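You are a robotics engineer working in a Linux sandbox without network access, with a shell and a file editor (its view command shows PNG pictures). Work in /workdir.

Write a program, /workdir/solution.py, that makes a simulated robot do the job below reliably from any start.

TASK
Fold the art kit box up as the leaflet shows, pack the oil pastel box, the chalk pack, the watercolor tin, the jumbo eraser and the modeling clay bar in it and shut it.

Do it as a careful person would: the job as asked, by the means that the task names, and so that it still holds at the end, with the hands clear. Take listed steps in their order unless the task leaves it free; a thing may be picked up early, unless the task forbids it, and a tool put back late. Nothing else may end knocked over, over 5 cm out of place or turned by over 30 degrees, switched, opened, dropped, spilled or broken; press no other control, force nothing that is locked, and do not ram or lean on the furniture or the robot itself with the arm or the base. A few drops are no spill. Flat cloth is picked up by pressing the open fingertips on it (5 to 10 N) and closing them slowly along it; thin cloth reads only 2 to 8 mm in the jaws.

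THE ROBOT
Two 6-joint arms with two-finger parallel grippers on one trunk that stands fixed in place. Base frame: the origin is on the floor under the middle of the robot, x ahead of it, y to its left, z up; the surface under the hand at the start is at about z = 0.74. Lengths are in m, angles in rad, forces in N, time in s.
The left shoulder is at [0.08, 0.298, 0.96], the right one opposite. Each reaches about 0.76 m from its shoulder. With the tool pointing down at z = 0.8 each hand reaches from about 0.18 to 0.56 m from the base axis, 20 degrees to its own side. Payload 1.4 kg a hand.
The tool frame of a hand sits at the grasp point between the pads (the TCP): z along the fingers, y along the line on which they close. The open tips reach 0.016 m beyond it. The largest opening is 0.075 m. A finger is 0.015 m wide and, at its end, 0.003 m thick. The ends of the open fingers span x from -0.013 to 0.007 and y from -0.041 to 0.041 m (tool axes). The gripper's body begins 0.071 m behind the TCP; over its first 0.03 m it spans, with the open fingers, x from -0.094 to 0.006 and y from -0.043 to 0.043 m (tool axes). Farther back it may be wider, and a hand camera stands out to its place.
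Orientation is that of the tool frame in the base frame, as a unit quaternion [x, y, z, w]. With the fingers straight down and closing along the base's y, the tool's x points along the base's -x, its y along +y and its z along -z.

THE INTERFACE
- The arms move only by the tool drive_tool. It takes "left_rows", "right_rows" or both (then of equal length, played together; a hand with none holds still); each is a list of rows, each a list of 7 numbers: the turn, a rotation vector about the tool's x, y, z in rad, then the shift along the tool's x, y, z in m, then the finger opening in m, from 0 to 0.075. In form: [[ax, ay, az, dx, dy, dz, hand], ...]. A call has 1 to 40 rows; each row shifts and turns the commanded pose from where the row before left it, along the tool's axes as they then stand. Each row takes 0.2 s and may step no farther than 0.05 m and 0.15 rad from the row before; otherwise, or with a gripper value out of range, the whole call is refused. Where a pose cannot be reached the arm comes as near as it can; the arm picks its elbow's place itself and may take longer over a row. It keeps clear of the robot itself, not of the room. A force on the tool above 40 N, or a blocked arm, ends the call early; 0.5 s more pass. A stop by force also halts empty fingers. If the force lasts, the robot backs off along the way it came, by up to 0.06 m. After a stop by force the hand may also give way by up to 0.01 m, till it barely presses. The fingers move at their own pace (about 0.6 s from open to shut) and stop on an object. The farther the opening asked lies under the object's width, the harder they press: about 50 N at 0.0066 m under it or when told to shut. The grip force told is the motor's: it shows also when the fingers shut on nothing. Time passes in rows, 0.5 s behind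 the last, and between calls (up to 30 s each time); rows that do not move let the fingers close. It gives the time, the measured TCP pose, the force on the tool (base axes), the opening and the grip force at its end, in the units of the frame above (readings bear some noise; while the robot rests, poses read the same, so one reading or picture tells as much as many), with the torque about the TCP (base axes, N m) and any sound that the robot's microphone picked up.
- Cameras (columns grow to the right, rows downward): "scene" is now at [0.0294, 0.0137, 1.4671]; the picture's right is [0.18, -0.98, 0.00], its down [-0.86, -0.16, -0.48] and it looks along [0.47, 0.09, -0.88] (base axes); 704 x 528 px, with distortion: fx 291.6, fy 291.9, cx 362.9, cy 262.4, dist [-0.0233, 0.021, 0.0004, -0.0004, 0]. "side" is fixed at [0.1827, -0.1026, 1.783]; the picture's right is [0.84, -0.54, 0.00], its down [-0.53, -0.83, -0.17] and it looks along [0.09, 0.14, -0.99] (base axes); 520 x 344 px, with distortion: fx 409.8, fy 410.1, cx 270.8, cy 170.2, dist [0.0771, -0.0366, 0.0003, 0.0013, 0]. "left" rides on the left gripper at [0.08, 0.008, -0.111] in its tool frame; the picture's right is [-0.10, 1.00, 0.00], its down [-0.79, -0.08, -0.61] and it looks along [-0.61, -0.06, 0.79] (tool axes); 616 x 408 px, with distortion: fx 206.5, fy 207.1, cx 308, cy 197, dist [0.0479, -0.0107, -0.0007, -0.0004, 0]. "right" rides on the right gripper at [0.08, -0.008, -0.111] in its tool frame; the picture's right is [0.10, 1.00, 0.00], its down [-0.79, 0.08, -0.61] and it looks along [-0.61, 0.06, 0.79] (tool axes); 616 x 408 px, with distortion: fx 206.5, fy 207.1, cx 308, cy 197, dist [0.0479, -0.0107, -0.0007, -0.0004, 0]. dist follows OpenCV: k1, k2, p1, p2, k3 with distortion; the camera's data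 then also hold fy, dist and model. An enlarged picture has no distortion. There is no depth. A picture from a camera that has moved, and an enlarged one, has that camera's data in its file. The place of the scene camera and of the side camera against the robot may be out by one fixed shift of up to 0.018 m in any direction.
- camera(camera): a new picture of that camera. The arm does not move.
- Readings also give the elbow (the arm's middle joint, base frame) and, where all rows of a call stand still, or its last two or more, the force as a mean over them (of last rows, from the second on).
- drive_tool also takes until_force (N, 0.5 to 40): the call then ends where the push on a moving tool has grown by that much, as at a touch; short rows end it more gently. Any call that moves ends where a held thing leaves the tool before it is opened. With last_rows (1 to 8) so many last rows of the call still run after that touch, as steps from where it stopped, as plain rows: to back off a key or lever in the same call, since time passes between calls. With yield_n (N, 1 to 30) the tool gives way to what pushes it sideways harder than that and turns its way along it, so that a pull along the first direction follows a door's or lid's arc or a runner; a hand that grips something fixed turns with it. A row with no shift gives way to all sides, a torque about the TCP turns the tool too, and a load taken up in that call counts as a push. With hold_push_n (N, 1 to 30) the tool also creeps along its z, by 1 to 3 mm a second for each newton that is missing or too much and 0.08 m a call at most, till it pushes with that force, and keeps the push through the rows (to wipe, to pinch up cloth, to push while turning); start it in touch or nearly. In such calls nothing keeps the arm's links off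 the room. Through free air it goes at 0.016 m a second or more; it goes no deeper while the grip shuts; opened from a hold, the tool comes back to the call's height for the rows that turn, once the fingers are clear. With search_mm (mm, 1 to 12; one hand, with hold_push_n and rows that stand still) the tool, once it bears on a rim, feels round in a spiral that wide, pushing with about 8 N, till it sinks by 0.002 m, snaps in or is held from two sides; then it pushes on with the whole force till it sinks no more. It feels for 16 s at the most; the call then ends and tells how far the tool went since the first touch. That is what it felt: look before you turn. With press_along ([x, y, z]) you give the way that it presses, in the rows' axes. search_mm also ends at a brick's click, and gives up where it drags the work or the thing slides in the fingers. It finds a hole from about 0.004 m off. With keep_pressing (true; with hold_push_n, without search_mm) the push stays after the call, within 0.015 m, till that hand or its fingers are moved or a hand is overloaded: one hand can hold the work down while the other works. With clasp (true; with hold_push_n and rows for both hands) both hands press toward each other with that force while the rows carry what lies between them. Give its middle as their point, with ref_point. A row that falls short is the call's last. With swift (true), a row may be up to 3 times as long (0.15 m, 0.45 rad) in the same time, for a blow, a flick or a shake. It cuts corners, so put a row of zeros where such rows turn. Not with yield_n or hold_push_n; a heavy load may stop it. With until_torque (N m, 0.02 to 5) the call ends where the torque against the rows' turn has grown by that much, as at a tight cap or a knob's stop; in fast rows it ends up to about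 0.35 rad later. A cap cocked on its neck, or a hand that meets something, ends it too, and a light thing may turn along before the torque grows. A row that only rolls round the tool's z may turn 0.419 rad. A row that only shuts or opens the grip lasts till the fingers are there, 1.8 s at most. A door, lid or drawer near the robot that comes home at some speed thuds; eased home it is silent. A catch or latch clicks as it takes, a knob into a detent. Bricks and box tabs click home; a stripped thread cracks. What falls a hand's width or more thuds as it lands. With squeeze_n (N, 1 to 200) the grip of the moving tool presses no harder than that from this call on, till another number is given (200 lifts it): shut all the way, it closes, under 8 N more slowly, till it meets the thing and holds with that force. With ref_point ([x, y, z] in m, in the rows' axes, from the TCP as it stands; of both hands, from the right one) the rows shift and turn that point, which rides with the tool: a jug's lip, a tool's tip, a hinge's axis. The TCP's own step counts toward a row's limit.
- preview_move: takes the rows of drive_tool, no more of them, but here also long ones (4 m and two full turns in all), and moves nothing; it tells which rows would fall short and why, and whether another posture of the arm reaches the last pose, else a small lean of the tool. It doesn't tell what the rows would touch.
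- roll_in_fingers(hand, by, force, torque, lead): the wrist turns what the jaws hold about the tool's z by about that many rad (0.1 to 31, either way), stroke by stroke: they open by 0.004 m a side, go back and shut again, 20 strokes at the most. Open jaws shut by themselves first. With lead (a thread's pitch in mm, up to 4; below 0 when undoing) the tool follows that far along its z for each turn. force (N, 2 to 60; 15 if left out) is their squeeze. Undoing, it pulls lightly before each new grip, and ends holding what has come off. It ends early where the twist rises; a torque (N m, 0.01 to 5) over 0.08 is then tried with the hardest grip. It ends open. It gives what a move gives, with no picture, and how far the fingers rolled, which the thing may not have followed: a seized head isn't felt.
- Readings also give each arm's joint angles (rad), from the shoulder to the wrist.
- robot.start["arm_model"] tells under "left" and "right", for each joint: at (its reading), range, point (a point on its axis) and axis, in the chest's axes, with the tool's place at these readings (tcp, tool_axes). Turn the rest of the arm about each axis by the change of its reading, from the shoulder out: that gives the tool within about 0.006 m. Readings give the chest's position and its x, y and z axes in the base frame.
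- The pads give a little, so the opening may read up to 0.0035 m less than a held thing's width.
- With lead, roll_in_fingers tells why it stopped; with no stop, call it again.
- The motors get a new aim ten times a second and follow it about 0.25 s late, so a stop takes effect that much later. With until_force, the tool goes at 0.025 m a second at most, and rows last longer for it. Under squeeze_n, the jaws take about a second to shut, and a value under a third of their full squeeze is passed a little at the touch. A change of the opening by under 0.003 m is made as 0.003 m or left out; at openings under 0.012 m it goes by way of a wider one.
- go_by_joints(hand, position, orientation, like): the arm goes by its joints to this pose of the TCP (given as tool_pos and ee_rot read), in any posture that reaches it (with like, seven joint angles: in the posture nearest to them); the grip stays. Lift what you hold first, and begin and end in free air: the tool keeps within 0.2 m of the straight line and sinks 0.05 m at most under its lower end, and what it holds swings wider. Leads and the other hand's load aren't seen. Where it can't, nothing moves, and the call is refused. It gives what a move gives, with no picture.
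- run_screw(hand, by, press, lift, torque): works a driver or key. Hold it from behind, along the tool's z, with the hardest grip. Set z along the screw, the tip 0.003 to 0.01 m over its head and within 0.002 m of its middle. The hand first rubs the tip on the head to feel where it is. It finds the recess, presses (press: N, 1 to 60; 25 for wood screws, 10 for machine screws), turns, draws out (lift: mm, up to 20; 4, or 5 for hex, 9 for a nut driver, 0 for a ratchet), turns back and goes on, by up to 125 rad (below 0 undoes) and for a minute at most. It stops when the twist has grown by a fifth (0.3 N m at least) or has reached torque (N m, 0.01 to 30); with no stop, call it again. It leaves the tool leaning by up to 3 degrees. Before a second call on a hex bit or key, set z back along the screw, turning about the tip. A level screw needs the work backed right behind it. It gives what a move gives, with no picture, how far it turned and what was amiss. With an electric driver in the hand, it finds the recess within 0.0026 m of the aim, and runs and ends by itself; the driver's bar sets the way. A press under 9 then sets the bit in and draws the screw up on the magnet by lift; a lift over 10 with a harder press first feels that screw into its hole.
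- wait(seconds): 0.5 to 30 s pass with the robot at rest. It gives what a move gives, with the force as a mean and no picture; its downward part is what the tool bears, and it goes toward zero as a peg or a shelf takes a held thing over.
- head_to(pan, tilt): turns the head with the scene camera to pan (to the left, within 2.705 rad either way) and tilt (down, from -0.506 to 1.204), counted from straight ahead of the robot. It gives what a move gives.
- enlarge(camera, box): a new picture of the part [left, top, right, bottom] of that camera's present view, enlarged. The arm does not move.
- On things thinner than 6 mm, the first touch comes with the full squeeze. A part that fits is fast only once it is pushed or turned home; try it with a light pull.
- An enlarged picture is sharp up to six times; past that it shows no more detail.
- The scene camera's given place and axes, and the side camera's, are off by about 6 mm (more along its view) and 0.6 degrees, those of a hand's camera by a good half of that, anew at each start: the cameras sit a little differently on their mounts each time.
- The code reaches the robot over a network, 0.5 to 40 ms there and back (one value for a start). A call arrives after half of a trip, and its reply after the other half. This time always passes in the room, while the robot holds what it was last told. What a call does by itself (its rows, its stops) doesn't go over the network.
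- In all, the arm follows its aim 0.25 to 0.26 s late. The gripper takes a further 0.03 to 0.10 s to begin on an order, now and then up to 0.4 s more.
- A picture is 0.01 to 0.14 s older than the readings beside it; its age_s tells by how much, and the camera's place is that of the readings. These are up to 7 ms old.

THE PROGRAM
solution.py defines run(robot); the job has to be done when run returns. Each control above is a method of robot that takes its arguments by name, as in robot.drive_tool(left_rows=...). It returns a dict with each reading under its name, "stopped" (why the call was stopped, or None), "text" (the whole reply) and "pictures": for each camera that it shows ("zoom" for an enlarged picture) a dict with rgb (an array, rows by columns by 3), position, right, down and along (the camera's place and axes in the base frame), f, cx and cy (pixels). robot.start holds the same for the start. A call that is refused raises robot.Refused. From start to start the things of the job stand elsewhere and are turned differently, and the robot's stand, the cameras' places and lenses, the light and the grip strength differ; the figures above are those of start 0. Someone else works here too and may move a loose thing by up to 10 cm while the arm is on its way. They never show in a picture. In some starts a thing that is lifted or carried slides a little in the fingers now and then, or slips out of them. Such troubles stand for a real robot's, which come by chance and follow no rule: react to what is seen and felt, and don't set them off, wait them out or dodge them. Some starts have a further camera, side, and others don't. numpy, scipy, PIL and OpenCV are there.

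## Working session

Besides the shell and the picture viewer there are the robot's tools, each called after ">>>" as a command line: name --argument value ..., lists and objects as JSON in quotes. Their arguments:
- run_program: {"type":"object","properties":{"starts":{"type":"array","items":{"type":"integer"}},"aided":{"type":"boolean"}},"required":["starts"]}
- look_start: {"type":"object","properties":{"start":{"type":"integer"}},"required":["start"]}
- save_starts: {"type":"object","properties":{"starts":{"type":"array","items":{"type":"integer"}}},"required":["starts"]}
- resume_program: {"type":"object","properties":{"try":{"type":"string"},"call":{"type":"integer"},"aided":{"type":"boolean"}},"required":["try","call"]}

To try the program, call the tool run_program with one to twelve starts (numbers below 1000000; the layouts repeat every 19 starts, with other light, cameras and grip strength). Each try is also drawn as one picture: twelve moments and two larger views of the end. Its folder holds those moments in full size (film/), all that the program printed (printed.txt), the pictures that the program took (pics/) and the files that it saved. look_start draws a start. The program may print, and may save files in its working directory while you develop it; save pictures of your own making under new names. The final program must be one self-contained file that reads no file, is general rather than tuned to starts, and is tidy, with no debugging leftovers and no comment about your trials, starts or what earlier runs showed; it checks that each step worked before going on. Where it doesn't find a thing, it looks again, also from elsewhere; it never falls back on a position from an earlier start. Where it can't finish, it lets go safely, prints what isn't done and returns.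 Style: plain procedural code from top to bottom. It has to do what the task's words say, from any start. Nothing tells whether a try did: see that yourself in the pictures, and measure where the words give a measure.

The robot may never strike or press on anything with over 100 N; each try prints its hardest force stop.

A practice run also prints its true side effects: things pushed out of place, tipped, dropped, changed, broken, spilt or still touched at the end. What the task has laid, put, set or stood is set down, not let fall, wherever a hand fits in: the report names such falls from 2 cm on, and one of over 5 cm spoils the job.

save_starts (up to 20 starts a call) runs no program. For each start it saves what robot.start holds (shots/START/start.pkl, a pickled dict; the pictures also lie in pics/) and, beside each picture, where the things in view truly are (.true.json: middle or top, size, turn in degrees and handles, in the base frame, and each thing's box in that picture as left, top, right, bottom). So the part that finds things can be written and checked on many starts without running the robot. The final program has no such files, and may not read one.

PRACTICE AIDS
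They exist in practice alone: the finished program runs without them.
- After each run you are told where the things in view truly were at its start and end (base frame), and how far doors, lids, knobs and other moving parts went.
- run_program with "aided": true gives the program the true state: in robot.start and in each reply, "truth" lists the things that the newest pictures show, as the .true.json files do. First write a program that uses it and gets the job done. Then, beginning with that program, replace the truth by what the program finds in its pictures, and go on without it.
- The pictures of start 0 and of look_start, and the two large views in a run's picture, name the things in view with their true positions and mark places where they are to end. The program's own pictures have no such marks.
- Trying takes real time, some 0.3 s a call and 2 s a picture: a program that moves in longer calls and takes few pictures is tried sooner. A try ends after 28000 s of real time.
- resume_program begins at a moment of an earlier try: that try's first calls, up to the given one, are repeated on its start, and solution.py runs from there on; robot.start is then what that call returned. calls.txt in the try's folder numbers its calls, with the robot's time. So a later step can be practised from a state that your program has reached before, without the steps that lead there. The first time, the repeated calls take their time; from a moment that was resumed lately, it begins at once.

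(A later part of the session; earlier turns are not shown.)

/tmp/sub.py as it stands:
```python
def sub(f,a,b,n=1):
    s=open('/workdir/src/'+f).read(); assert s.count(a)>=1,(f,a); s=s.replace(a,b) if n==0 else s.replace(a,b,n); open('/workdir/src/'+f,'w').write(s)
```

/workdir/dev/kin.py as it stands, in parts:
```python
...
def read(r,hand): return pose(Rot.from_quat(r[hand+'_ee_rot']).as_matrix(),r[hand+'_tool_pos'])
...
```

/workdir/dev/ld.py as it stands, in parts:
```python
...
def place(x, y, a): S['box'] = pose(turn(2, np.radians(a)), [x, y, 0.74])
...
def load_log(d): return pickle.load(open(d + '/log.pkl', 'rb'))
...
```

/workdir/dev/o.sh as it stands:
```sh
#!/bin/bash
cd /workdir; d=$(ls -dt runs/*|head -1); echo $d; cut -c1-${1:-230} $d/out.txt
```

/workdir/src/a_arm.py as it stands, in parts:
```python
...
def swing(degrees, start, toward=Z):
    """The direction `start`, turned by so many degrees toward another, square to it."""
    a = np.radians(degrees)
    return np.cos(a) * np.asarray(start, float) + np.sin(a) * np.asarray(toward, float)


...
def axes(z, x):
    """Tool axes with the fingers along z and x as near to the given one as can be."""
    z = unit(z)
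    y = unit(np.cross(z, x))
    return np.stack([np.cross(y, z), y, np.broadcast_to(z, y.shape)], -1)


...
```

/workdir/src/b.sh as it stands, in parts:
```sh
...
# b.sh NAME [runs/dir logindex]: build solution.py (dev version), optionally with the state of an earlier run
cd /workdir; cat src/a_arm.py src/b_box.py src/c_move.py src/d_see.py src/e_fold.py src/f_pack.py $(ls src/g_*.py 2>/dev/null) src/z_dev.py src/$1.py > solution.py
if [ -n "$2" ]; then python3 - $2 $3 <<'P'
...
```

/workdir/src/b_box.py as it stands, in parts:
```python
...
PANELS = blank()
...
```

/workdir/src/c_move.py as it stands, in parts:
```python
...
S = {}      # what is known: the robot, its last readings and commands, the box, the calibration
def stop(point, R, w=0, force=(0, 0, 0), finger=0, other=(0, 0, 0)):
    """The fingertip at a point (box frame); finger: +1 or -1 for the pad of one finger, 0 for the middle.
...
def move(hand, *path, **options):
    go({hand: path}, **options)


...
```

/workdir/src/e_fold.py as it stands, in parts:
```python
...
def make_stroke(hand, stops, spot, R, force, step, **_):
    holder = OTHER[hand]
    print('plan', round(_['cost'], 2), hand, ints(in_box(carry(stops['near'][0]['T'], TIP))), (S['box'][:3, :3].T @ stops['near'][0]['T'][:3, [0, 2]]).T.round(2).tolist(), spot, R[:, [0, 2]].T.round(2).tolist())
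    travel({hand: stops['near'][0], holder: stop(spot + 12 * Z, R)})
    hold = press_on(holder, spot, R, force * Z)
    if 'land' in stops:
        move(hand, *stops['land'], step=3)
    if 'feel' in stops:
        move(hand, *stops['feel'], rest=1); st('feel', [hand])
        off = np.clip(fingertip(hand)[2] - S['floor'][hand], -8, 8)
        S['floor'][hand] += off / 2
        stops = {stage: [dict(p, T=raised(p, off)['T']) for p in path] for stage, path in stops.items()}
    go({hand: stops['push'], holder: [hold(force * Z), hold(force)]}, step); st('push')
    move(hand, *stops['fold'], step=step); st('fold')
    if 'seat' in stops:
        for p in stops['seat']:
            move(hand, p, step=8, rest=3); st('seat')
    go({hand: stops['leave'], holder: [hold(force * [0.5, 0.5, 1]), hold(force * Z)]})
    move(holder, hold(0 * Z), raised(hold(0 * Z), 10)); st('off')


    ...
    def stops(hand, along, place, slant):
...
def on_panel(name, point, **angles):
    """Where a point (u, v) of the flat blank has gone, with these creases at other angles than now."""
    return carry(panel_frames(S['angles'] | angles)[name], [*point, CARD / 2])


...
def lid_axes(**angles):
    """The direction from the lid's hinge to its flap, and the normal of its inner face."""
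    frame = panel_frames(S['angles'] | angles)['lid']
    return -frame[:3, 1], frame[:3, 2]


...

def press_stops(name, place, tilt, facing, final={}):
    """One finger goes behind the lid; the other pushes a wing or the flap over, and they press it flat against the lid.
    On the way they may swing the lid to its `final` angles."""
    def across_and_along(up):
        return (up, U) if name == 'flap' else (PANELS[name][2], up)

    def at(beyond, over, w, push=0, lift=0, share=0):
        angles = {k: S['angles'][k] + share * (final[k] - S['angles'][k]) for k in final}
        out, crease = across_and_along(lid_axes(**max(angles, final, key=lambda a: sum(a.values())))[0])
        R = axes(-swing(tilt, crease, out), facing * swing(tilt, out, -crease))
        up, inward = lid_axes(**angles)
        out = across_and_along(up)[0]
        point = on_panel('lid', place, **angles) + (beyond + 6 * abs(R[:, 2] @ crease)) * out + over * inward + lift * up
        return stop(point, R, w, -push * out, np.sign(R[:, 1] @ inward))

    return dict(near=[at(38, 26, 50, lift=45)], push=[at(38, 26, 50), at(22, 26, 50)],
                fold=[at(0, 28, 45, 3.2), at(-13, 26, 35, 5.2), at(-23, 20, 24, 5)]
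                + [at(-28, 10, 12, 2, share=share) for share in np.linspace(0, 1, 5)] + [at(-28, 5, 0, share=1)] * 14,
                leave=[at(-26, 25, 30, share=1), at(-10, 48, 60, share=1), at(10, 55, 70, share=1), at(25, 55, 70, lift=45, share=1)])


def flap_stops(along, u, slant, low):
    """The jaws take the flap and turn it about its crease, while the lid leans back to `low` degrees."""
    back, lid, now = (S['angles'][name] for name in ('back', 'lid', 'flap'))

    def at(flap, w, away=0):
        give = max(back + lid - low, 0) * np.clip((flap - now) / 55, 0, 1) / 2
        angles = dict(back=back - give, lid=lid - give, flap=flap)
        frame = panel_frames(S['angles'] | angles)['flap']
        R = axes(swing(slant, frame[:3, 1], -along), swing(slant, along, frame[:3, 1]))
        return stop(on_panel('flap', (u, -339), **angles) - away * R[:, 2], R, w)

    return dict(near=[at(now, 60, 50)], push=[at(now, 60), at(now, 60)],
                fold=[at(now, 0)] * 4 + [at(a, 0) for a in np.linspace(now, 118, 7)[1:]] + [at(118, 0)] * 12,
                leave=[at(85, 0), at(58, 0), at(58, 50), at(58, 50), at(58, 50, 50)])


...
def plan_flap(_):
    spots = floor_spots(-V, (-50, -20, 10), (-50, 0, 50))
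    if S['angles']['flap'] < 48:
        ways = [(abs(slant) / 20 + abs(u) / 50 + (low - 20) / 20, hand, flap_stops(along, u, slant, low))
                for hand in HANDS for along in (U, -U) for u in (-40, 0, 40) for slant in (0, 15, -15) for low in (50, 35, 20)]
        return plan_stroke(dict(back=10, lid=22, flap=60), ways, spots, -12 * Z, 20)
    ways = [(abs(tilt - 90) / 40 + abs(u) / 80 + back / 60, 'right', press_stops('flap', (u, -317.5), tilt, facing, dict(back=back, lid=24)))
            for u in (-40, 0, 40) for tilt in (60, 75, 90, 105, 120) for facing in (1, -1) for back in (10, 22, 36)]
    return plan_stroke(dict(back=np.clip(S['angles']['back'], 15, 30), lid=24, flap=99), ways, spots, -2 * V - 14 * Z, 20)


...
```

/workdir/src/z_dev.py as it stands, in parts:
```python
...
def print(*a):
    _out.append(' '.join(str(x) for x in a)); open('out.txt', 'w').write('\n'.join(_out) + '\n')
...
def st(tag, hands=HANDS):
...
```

>>> resume_program --try "runs/091_start9" --call 533 --aided true

```text
start 9: the program ran to its end; ended at 1116 s after 211 calls; force stops 1, the hardest at 40 N; side effects: none; picture: runs/095_start9/film.png
truly, at the start (base frame, m): art kit box middle [0.394, -0.123, 0.741], turned 172.0 degrees; oil pastel box middle [0.494, 0.243, 0.754], turned -76.0 degrees; art kit box inside top [0.394, -0.125, 0.743], turned 172.0 degrees; chalk pack middle [0.416, 0.239, 0.755], turned -80.0 degrees; watercolor tin middle [0.347, 0.213, 0.753], turned -76.0 degrees; jumbo eraser middle [0.281, 0.212, 0.754], turned -80.0 degrees; modeling clay bar middle [0.227, 0.188, 0.755], turned -76.0 degrees; art kit box right side middle [0.257, -0.105, 0.741], turned to 0.0 degrees (shut 90.0, open 0.0); art kit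 box right front ear middle [0.273, 0.012, 0.741], turned to -0.0 degrees (shut 90.0, open 0.0); art kit box front wall middle [0.41, -0.006, 0.741], turned to -0.0 degrees (shut 90.0, open 0.0); art kit box wall top middle [0.414, 0.024, 0.741], turned to -0.0 degrees (shut 90.0, open 0.0); supplies mat middle [0.366, 0.223, 0.742], turned -78.0 degrees; art kit box right back ear middle [0.242, -0.221, 0.741], turned to 0.0 degrees (shut 90.0, open 0.0); art kit box inner wall middle [0.418, 0.053, 0.741], turned to -0.0 degrees (shut 90.0, open 0.0); art kit box back wall middle [0.378, -0.24, 0.741], turned to -0.0 degrees (shut 90.0, open 0.0); art kit box left front ear middle [0.546, -0.025, 0.741], turned to -0.0 degrees (shut 90.0, open 0.0)
truly, at the end (base frame, m): art kit box middle [0.415, -0.082, 0.741], turned 148.0 degrees; oil pastel box middle [0.494, 0.243, 0.754], turned -76.0 degrees; art kit box inside top [0.414, -0.084, 0.743], turned 148.0 degrees; chalk pack middle [0.416, 0.239, 0.755], turned -80.0 degrees; watercolor tin middle [0.347, 0.213, 0.753], turned -76.0 degrees; jumbo eraser middle [0.281, 0.212, 0.754], turned -80.0 degrees; modeling clay bar middle [0.227, 0.188, 0.755], turned -76.0 degrees; art kit box lid flap middle [0.268, -0.319, 0.875], turned to 64.9 degrees (shut 90.0, open 0.0); art kit box left lid wing middle [0.396, -0.311, 0.82], turned to 97.4 degrees (shut 90.0, open 0.0); supplies mat middle [0.366, 0.223, 0.742], turned -78.0 degrees; art kit box lid middle [0.302, -0.264, 0.802], turned to 27.3 degrees (shut 90.0, open 0.0); art kit box right front ear middle [0.391, 0.036, 0.768], turned to 89.6 degrees (shut 90.0, open 0.0); art kit box right lid wing middle [0.219, -0.201, 0.82], turned to 97.1 degrees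 (shut 90.0, open 0.0); art kit box wall top middle [0.461, -0.007, 0.795], turned to 81.0 degrees (shut 90.0, open 0.0); art kit box left back ear middle [0.437, -0.204, 0.768], turned to 82.0 degrees (shut 90.0, open 0.0); art kit box right side middle [0.32, -0.023, 0.768], turned to 89.3 degrees (shut 90.0, open 0.0)
truly, parts that move: art kit box right side turns from 90 (shut) to 0 (open) degrees: 0 at the start, 0 to 159.6 on the way, 89.3 at the end; art kit box right front ear turns from 90 (shut) to 0 (open) degrees: -0 at the start, -72.5 to 156.3 on the way, 89.6 at the end; art kit box front wall turns from 90 (shut) to 0 (open) degrees: -0 at the start, -0.1 to 90.5 on the way, 89.5 at the end; art kit box wall top turns from 90 (shut) to 0 (open) degrees: -0 at the start, -0.4 to 101.7 on the way, 81 at the end; art kit box right back ear turns from 90 (shut) to 0 (open) degrees: 0 at the start, -72.5 to 161.5 on the way, 83.3 at the end; art kit box inner wall turns from 90 (shut) to 0 (open) degrees: -0 at the start, -0.3 to 111.2 on the way, 98.1 at the end; art kit box back wall turns from 90 (shut) to 0 (open) degrees: -0 at the start, -0 to 90.5 on the way, 9.3 at the end; art kit box left front ear turns from 90 (shut) to 0 (open) degrees: -0 at the start, -40.1 to 157.4 on the way, 89.6 at the end
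```

```bash
cd /workdir; dev/o.sh 250 | grep -v " off "
```

```text
runs/095_start9
look 0 @4 m0.94 0.411 -0.084 -24 far_front=90(90) near_wing=75(69) near_front=90(90) | err [1 -0] -0.7
== 751.2 near wing move
plan carry left [-111 -0 76]
6 left |l [-86 30 69] e[-4 5 -7] F[-1 -1 2] w30 |box [22 13 1] -28 0 back=41 lid=19
look 1 @10 m0.95 0.437 -0.076 -28 near_wing=75(69) | err [0 0] -0.6
== 771.8 near wing {'near wing': 99}
plan 1.45 right [-150 -215 186] [[-0.82, 0.29, -0.5], [0.57, 0.41, -0.71]] [-50. -50.   3.] [[0.48, 0.83, -0.28], [-0.14, -0.24, -0.96]]
13 push |l [-60 -49 3] e[-10 1 0] F[-2 0 -19] w0 |r [-137 -167 164] e[-3 4 5] F[1 1 -2] w50 |box [3 -4 1] -28 0 
14 fold |l [-52 -46 3] e[-2 4 -0] F[-3 -0 -19] w0 |r [-95 -201 138] e[-12 -12 -10] F[5 6 -6] w3 |box [7 2 1] -25 0 near_back=84 back=31 lid=31 near_wing=139
look 2 @20 m0.93 0.443 -0.074 -24 lid=23(25) near_wing=79(79) | err [-0 -1] -0.4
== 802.7 near wing {'near wing': 99}
plan 1.49 right [-150 -207 189] [[-0.82, 0.25, -0.51], [0.57, 0.36, -0.73]] [-50. -50.   3.] [[-0.93, -0.34, -0.13], [0.14, 0.0, -0.99]]
23 push |l [-56 -51 3] e[-6 -1 -0] F[-2 1 -18] w0 |r [-137 -162 161] e[-3 2 1] F[1 1 -1] w50 |box [3 -4 1] -25 0 lid=25
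24 fold |l [-55 -51 3] e[-5 -1 -0] F[-2 1 -18] w0 |r [-93 -187 146] e[-9 -4 -5] F[3 3 -3] w5 |box [4 -3 1] -24 0 far_back=85 near_back=84 back=32 lid=35 near_wing=172
look 3 @30 m0.93 0.443 -0.073 -24 near_wing=101(97) | err [-1 -1] -0.8
== 832.5 flap {'back': 10, 'lid': 22, 'flap': 60}
plan 0.62 right [0 -254 247] [[-1.0, 0.0, 0.0], [0.0, 0.49, -0.87]] [  0. -10.   3.] [[-0.14, 0.96, -0.26], [0.14, -0.24, -0.96]]
33 push |l [-3 -11 2] e[-3 -1 -1] F[-0 -0 -11] w0 |box [4 -4 1] -24 0 lid=24
34 fold |l [-3 -11 2] e[-3 -1 -1] F[-0 -0 -11] w0 |r [0 -282 94] e[0 6 2] F[-0 -3 -2] w2 |box [4 -4 1] -24 0 back=1 flap=110
look 4 @40 m0.95 0.443 -0.073 -24 back=2(1) lid=21(22) flap=57(56) | err [-1 -0] -0.7
== 862.3 flap {'back': np.float64(15.0), 'lid': 24, 'flap': 99}
plan 1.07 right [0 -384 107] [[-1.0, -0.0, 0.0], [0.0, 0.83, -0.56]] [  0. -10.   3.] [[-0.87, -0.28, -0.4], [0.35, 0.2, -0.91]]
43 push |l [-7 -10 4] e[-7 -0 1] F[0 -2 -15] w0 |r [-3 -309 103] e[-3 4 -1] F[0 -3 1] w50 |box [4 -4 1] -24 0 back=2 lid=22 flap=59
44 fold |l [-7 5 4] e[-7 15 1] F[-0 -4 -15] w0 |r [3 -266 98] e[3 -5 2] F[-0 4 -3] w0 |box [3 17 1] -23 0 far_back=82 back=0 lid=34 flap=60
look 5 @50 m0.95 0.451 -0.055 -22 back=13(9) lid=18(22) flap=63(60) | err [-0 -0] -0.5
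== 888.4 flap {'back': np.float64(15.0), 'lid': 24, 'flap': 99}
plan 0.85 right [0 -365 144] [[-1.0, -0.0, 0.0], [-0.0, 0.83, -0.56]] [  0. -10.   3.] [[-0.96, 0.0, -0.28], [0.28, 0.0, -0.96]]
53 push |l [-4 -13 3] e[-4 -3 -0] F[-0 -2 -14] w0 |r [-3 -294 134] e[-3 4 0] F[-0 -3 1] w50 |box [3 -4 1] -23 0 lid=22
54 fold |l [-3 -5 2] e[-3 5 -1] F[-0 -3 -14] w0 |r [-2 -260 116] e[-2 1 21] F[1 6 -8] w0 |box [4 8 1] -23 0 back=0 lid=42
look 6 @60 m0.95 0.456 -0.045 -22 back=12(9) lid=18(22) flap=64(60) | err [0 -1] -0.3
== 914.1 flap move
plan carry right [-111 0 76]
62 left |r [-139 -35 82] e[-4 3 6] F[0 -0 -1] w30 |box [-23 -48 1] -28 0 lid=22
look 7 @66 m0.96 0.416 -0.077 -27  | err [0 -1] -0.4
== 933.9 flap {'back': np.float64(15.0), 'lid': 24, 'flap': 99}
plan 1.04 right [-0 -367 140] [[-1.0, 0.0, 0.0], [-0.0, 0.83, -0.56]] [  0. -10.   3.] [[-0.49, -0.86, -0.12], [0.12, 0.07, -0.99]]
69 push |l [-5 -13 3] e[-5 -3 -0] F[-1 -1 -11] w0 |r [-3 -296 130] e[-3 4 -1] F[0 -3 1] w50 |box [3 -4 1] -28 0 
70 fold |l [-4 -0 3] e[-4 10 -1] F[-1 -3 -12] w0 |r [-1 -263 107] e[-1 -2 12] F[1 8 -8] w0 |box [5 13 1] -28 0 near_back=84 back=0 lid=38
look 8 @76 m0.96 0.424 -0.063 -27 back=11(9) lid=20(22) flap=62(60) | err [-1 -1] -0.3
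== 962.2 flap {'back': np.float64(15.0), 'lid': 24, 'flap': 99}
plan 1.38 right [-0 -367 149] [[-1.0, -0.0, 0.0], [-0.0, 0.69, -0.72]] [  0. -10.   3.] [[-0.76, -0.65, -0.05], [0.12, -0.07, -0.99]]
79 push |l [-4 -11 2] e[-4 -1 -1] F[-0 -2 -11] w0 |r [-3 -295 134] e[-3 2 -1] F[0 -1 0] w50 |box [4 -3 1] -28 0 lid=22
80 fold |l [-3 -0 2] e[-3 10 -1] F[-0 -3 -12] w0 |r [-0 -239 135] e[-0 -2 6] F[0 4 -4] w0 |box [4 9 1] -27 0 back=0 lid=51
look 9 @86 m0.95 0.431 -0.052 -26 back=10(7) lid=18(21) flap=63(60) | err [0 -0] -0.3
== 991.0 flap move
plan carry left [-112 0 76]
88 left |l [-105 -53 67] e[-3 4 -8] F[-1 -1 2] w30 |box [5 -41 1] -24 0 lid=21
look 10 @92 m0.98 0.416 -0.088 -23  | err [0 -1] -0.7
== 1017.6 flap {'back': np.float64(15.0), 'lid': 24, 'flap': 99}
plan 2.49 right [0 -380 139] [[-1.0, -0.0, 0.0], [-0.0, 0.5, -0.87]] [  0. -10.   3.] [[-0.87, -0.28, -0.4], [0.35, 0.2, -0.91]]
95 push |l [-4 -13 4] e[-4 -3 1] F[-0 -2 -14] w0 |r [-1 -301 122] e[-1 3 -1] F[-0 -1 1] w50 |box [2 -3 1] -24 0 
96 fold |l [-4 -13 4] e[-4 -3 1] F[-0 -2 -14] w0 |r [-1 -208 164] e[-1 -5 3] F[0 2 -2] w0 |box [3 -3 1] -24 0 back=1 lid=63 flap=93
look 11 @102 m0.96 0.417 -0.087 -23 back=12(10) lid=24(27) flap=68(65) | err [-1 -0] -0.6
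== 1044.6 flap {'back': np.float64(15.0), 'lid': 24, 'flap': 99}
plan 1.05 right [0 -351 169] [[-1.0, -0.0, 0.0], [-0.0, 0.69, -0.72]] [  0. -10.   3.] [[-0.96, 0.0, -0.28], [0.28, 0.0, -0.96]]
105 push |l [-4 -12 3] e[-4 -2 0] F[0 -2 -15] w0 |r [-2 -281 148] e[-2 3 -2] F[0 -2 1] w50 |box [3 -4 1] -24 0 lid=27 flap=65
106 fold |l [-4 -5 3] e[-4 5 0] F[0 -3 -15] w0 |r [-2 -238 138] e[-2 -0 9] F[1 4 -5] w0 |box [4 6 1] -24 0 back=0 lid=53
look 12 @112 m0.97 0.422 -0.078 -23 back=11(9) lid=25(27) flap=67(65) | err [-1 0] -0.4
== 1070.7 flap {'back': np.float64(15.0), 'lid': 24, 'flap': 99}
plan 1.5 right [0 -351 161] [[-1.0, 0.0, 0.0], [-0.0, 0.81, -0.58]] [  0. -10.   3.] [[-0.94, 0.08, -0.34], [0.35, 0.2, -0.91]]
115 push |l [-3 -11 4] e[-3 -1 1] F[0 -2 -16] w0 |r [-3 -282 145] e[-3 5 -1] F[0 -3 1] w50 |box [3 -4 1] -24 0 lid=27
116 fold |l [-3 -9 4] e[-3 1 1] F[0 -2 -16] w0 |r [-3 -254 130] e[-3 7 34] F[1 8 -13] w0 |box [3 0 1] -24 0 back=-0 lid=49
look 13 @122 m0.98 0.424 -0.074 -23 back=10(10) lid=28(28) flap=65(65) | err [-1 -0] -0.2
== 1096.5 flap move
plan carry right [-112 -20 76]
124 left |r [-123 -7 82] e[-5 3 6] F[1 -0 -2] w30 |box [-5 -11 1] -32 0 lid=28
look 14 @128 m0.97 0.415 -0.078 -31  | err [1 0] -0.2
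TROUBLE 128 could not fold: flap
end t 1116.0
box 0.415 -0.082 -32 far=89 near=89 far_front=90 near_front=90 far_back=82 near_back=83 front=90 top=81 inner=98 back=9 lid=27 far_wing=97 near_wing=97 flap=65 {'kit': '[415 -82]', 'pastel': '[494 243]', 'chalk': '[416 239]', 'watercolor': '[347 213]
```

```bash
cd /workdir; python3 - <<'P'
exec(open('/tmp/sub.py').read())
s=open('src/e_fold.py').read()
a=s.index('def press_stops'); b=s.index('def flap_stops')
s=s[:a]+'''def press_stops(name, place, tilt, facing, final={}):
    """The back of one finger pushes a wing or the flap over by its edge; the hand turns till the other finger is
    behind the lid, and they press it flat against the lid. On the way the lid may swing to its `final` angles."""
    def at(beyond, over, turned, w, push=0, share=1, lift=0):
        angles = {k: S['angles'][k] + share * (final[k] - S['angles'][k]) for k in final}
        up, inward = lid_axes(**angles)
        out, crease = (up, U) if name == 'flap' else (PANELS[name][2], up)
        along = swing(turned, out, inward)
        R = axes(-swing(tilt, crease, along), facing * swing(tilt, along, -crease))
        point = on_panel('lid', place, **angles) + beyond * out + over * inward + 6 * abs(R[:, 2] @ crease) * along - lift * R[:, 2]
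        return stop(point, R, w, -push * out, np.sign(R[:, 1] @ swing(turned + 90, out, inward)))

    return dict(near=[at(45, 27, 78, 20, share=0, lift=35)], push=[at(45, 27, 78, 20, share=0), at(32, 27, 78, 20, share=0)],
                fold=[at(18, 27, 78, 20, 1.5, 0), at(2, 28, 78, 24, 3.2, 0), at(-3, 28, 52, 40, 3.6, 0.35), at(-7, 28, 26, 46, 4, 0.7),
                      at(-13, 26, 0, 40, 5), at(-23, 20, 0, 26, 5), at(-28, 10, 0, 12, 2)] + [at(-28, 5, 0, 0)] * 15,
                leave=[at(-26, 25, 0, 30), at(-10, 48, 0, 60), at(10, 55, 0, 70), at(25, 55, 0, 70, lift=40)])


'''+s[b:]
open('src/e_fold.py','w').write(s)
sub('e_fold.py',"abs(u) / 80 + back / 60, 'right', press_stops('flap', (u, -317.5), tilt, facing, dict(back=back, lid=24)))","abs(u) / 80 + back / 60, 'right', press_stops('flap', (u, -317.5), tilt, facing, dict(back=back, lid=min(52 - back, 34))))")
sub('e_fold.py',"for back in (10, 22, 36)]","for back in (12, 28)]")
sub('e_fold.py',"""    move(hand, *stops['fold'], step=step); st('fold')
""","""    for part in ([[p] for p in stops['fold'][:7]] + [stops['fold'][7:]] if S.get('stepwise') else [stops['fold']]): move(hand, *part, step=step); st('fold')
""")
sub('e_fold.py',"lid=min(52 - back, 34)","lid=final_lid")
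sub('e_fold.py',"    ways = [(abs(tilt - 90) / 40","    final_lid = 32 if S['angles']['lid'] < 35 else 22\n    ways = [(abs(tilt - 90) / 40")
P
cat > /tmp/t26.py <<'P'
exec(open('/workdir/dev/ld.py').read())
L=load_log('runs/095_start9'); S.update(L[4]['S']); S['failures']=0; S['angles']|={'near wing':70}
def show(f,n):
    try:
        plan=f(n); B=S['box']; T=plan['stops']['fold'][-1]['T']; return f"{plan['cost']:.1f} {plan['hand'][0]} {(B[:3,:3].T@T[:3,[0,2]]).T.round(1).tolist()}"
    except Trouble as e: return '--'
A=dict(S['angles'])
for pl in ((0.411,-0.084,-25),(0.42,-0.08,-26),(0.435,-0.075,-26),(0.435,-0.075,-18),(0.42,-0.08,-18),(0.44,-0.1,-22)):
    place(*pl); S['angles']=dict(A); s=show(plan_wing,'near wing'); S['angles']['far wing']=70; s+=' | '+show(plan_wing,'far wing')
    S['angles']=A|dict(back=3,lid=21,flap=58); s+=' | '+show(plan_flap,'flap');  S['angles']=A|dict(back=50,lid=50,flap=98); s+=' | '+show(plan_flap,'flap'); print(pl,s)
P
python3 /tmp/t26.py
```

```text
(0.411, -0.084, -25) -- | 1.1 r [[-1.0, -0.0, 0.0], [0.0, 0.5, -0.9]] | 0.9 r [[-1.0, -0.0, 0.0], [-0.0, 0.7, -0.7]] | --
(0.42, -0.08, -26) 2.0 r [[0.9, -0.2, 0.4], [0.5, 0.4, -0.8]] | 1.1 r [[-1.0, 0.0, 0.0], [0.0, 0.5, -0.9]] | 0.9 r [[-1.0, -0.0, 0.0], [-0.0, 0.7, -0.7]] | --
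(0.435, -0.075, -26) 1.6 r [[0.9, -0.2, 0.4], [0.5, 0.4, -0.8]] | 1.3 r [[-1.0, 0.0, 0.0], [0.0, 0.5, -0.9]] | 0.9 r [[-1.0, -0.0, 0.0], [-0.0, 0.7, -0.7]] | --
(0.435, -0.075, -18) -- | 2.0 r [[-1.0, 0.0, 0.0], [-0.0, 0.5, -0.9]] | 0.9 r [[-1.0, -0.0, 0.0], [-0.0, 0.7, -0.7]] | --
(0.42, -0.08, -18) -- | 1.4 r [[-1.0, 0.0, 0.0], [-0.0, 0.5, -0.9]] | 0.9 r [[-1.0, -0.0, 0.0], [-0.0, 0.7, -0.7]] | --
(0.44, -0.1, -22) -- | 1.8 r [[-1.0, -0.0, 0.0], [0.0, 0.5, -0.9]] | 1.0 r [[-1.0, -0.0, 0.0], [-0.0, 0.7, -0.7]] | --
```

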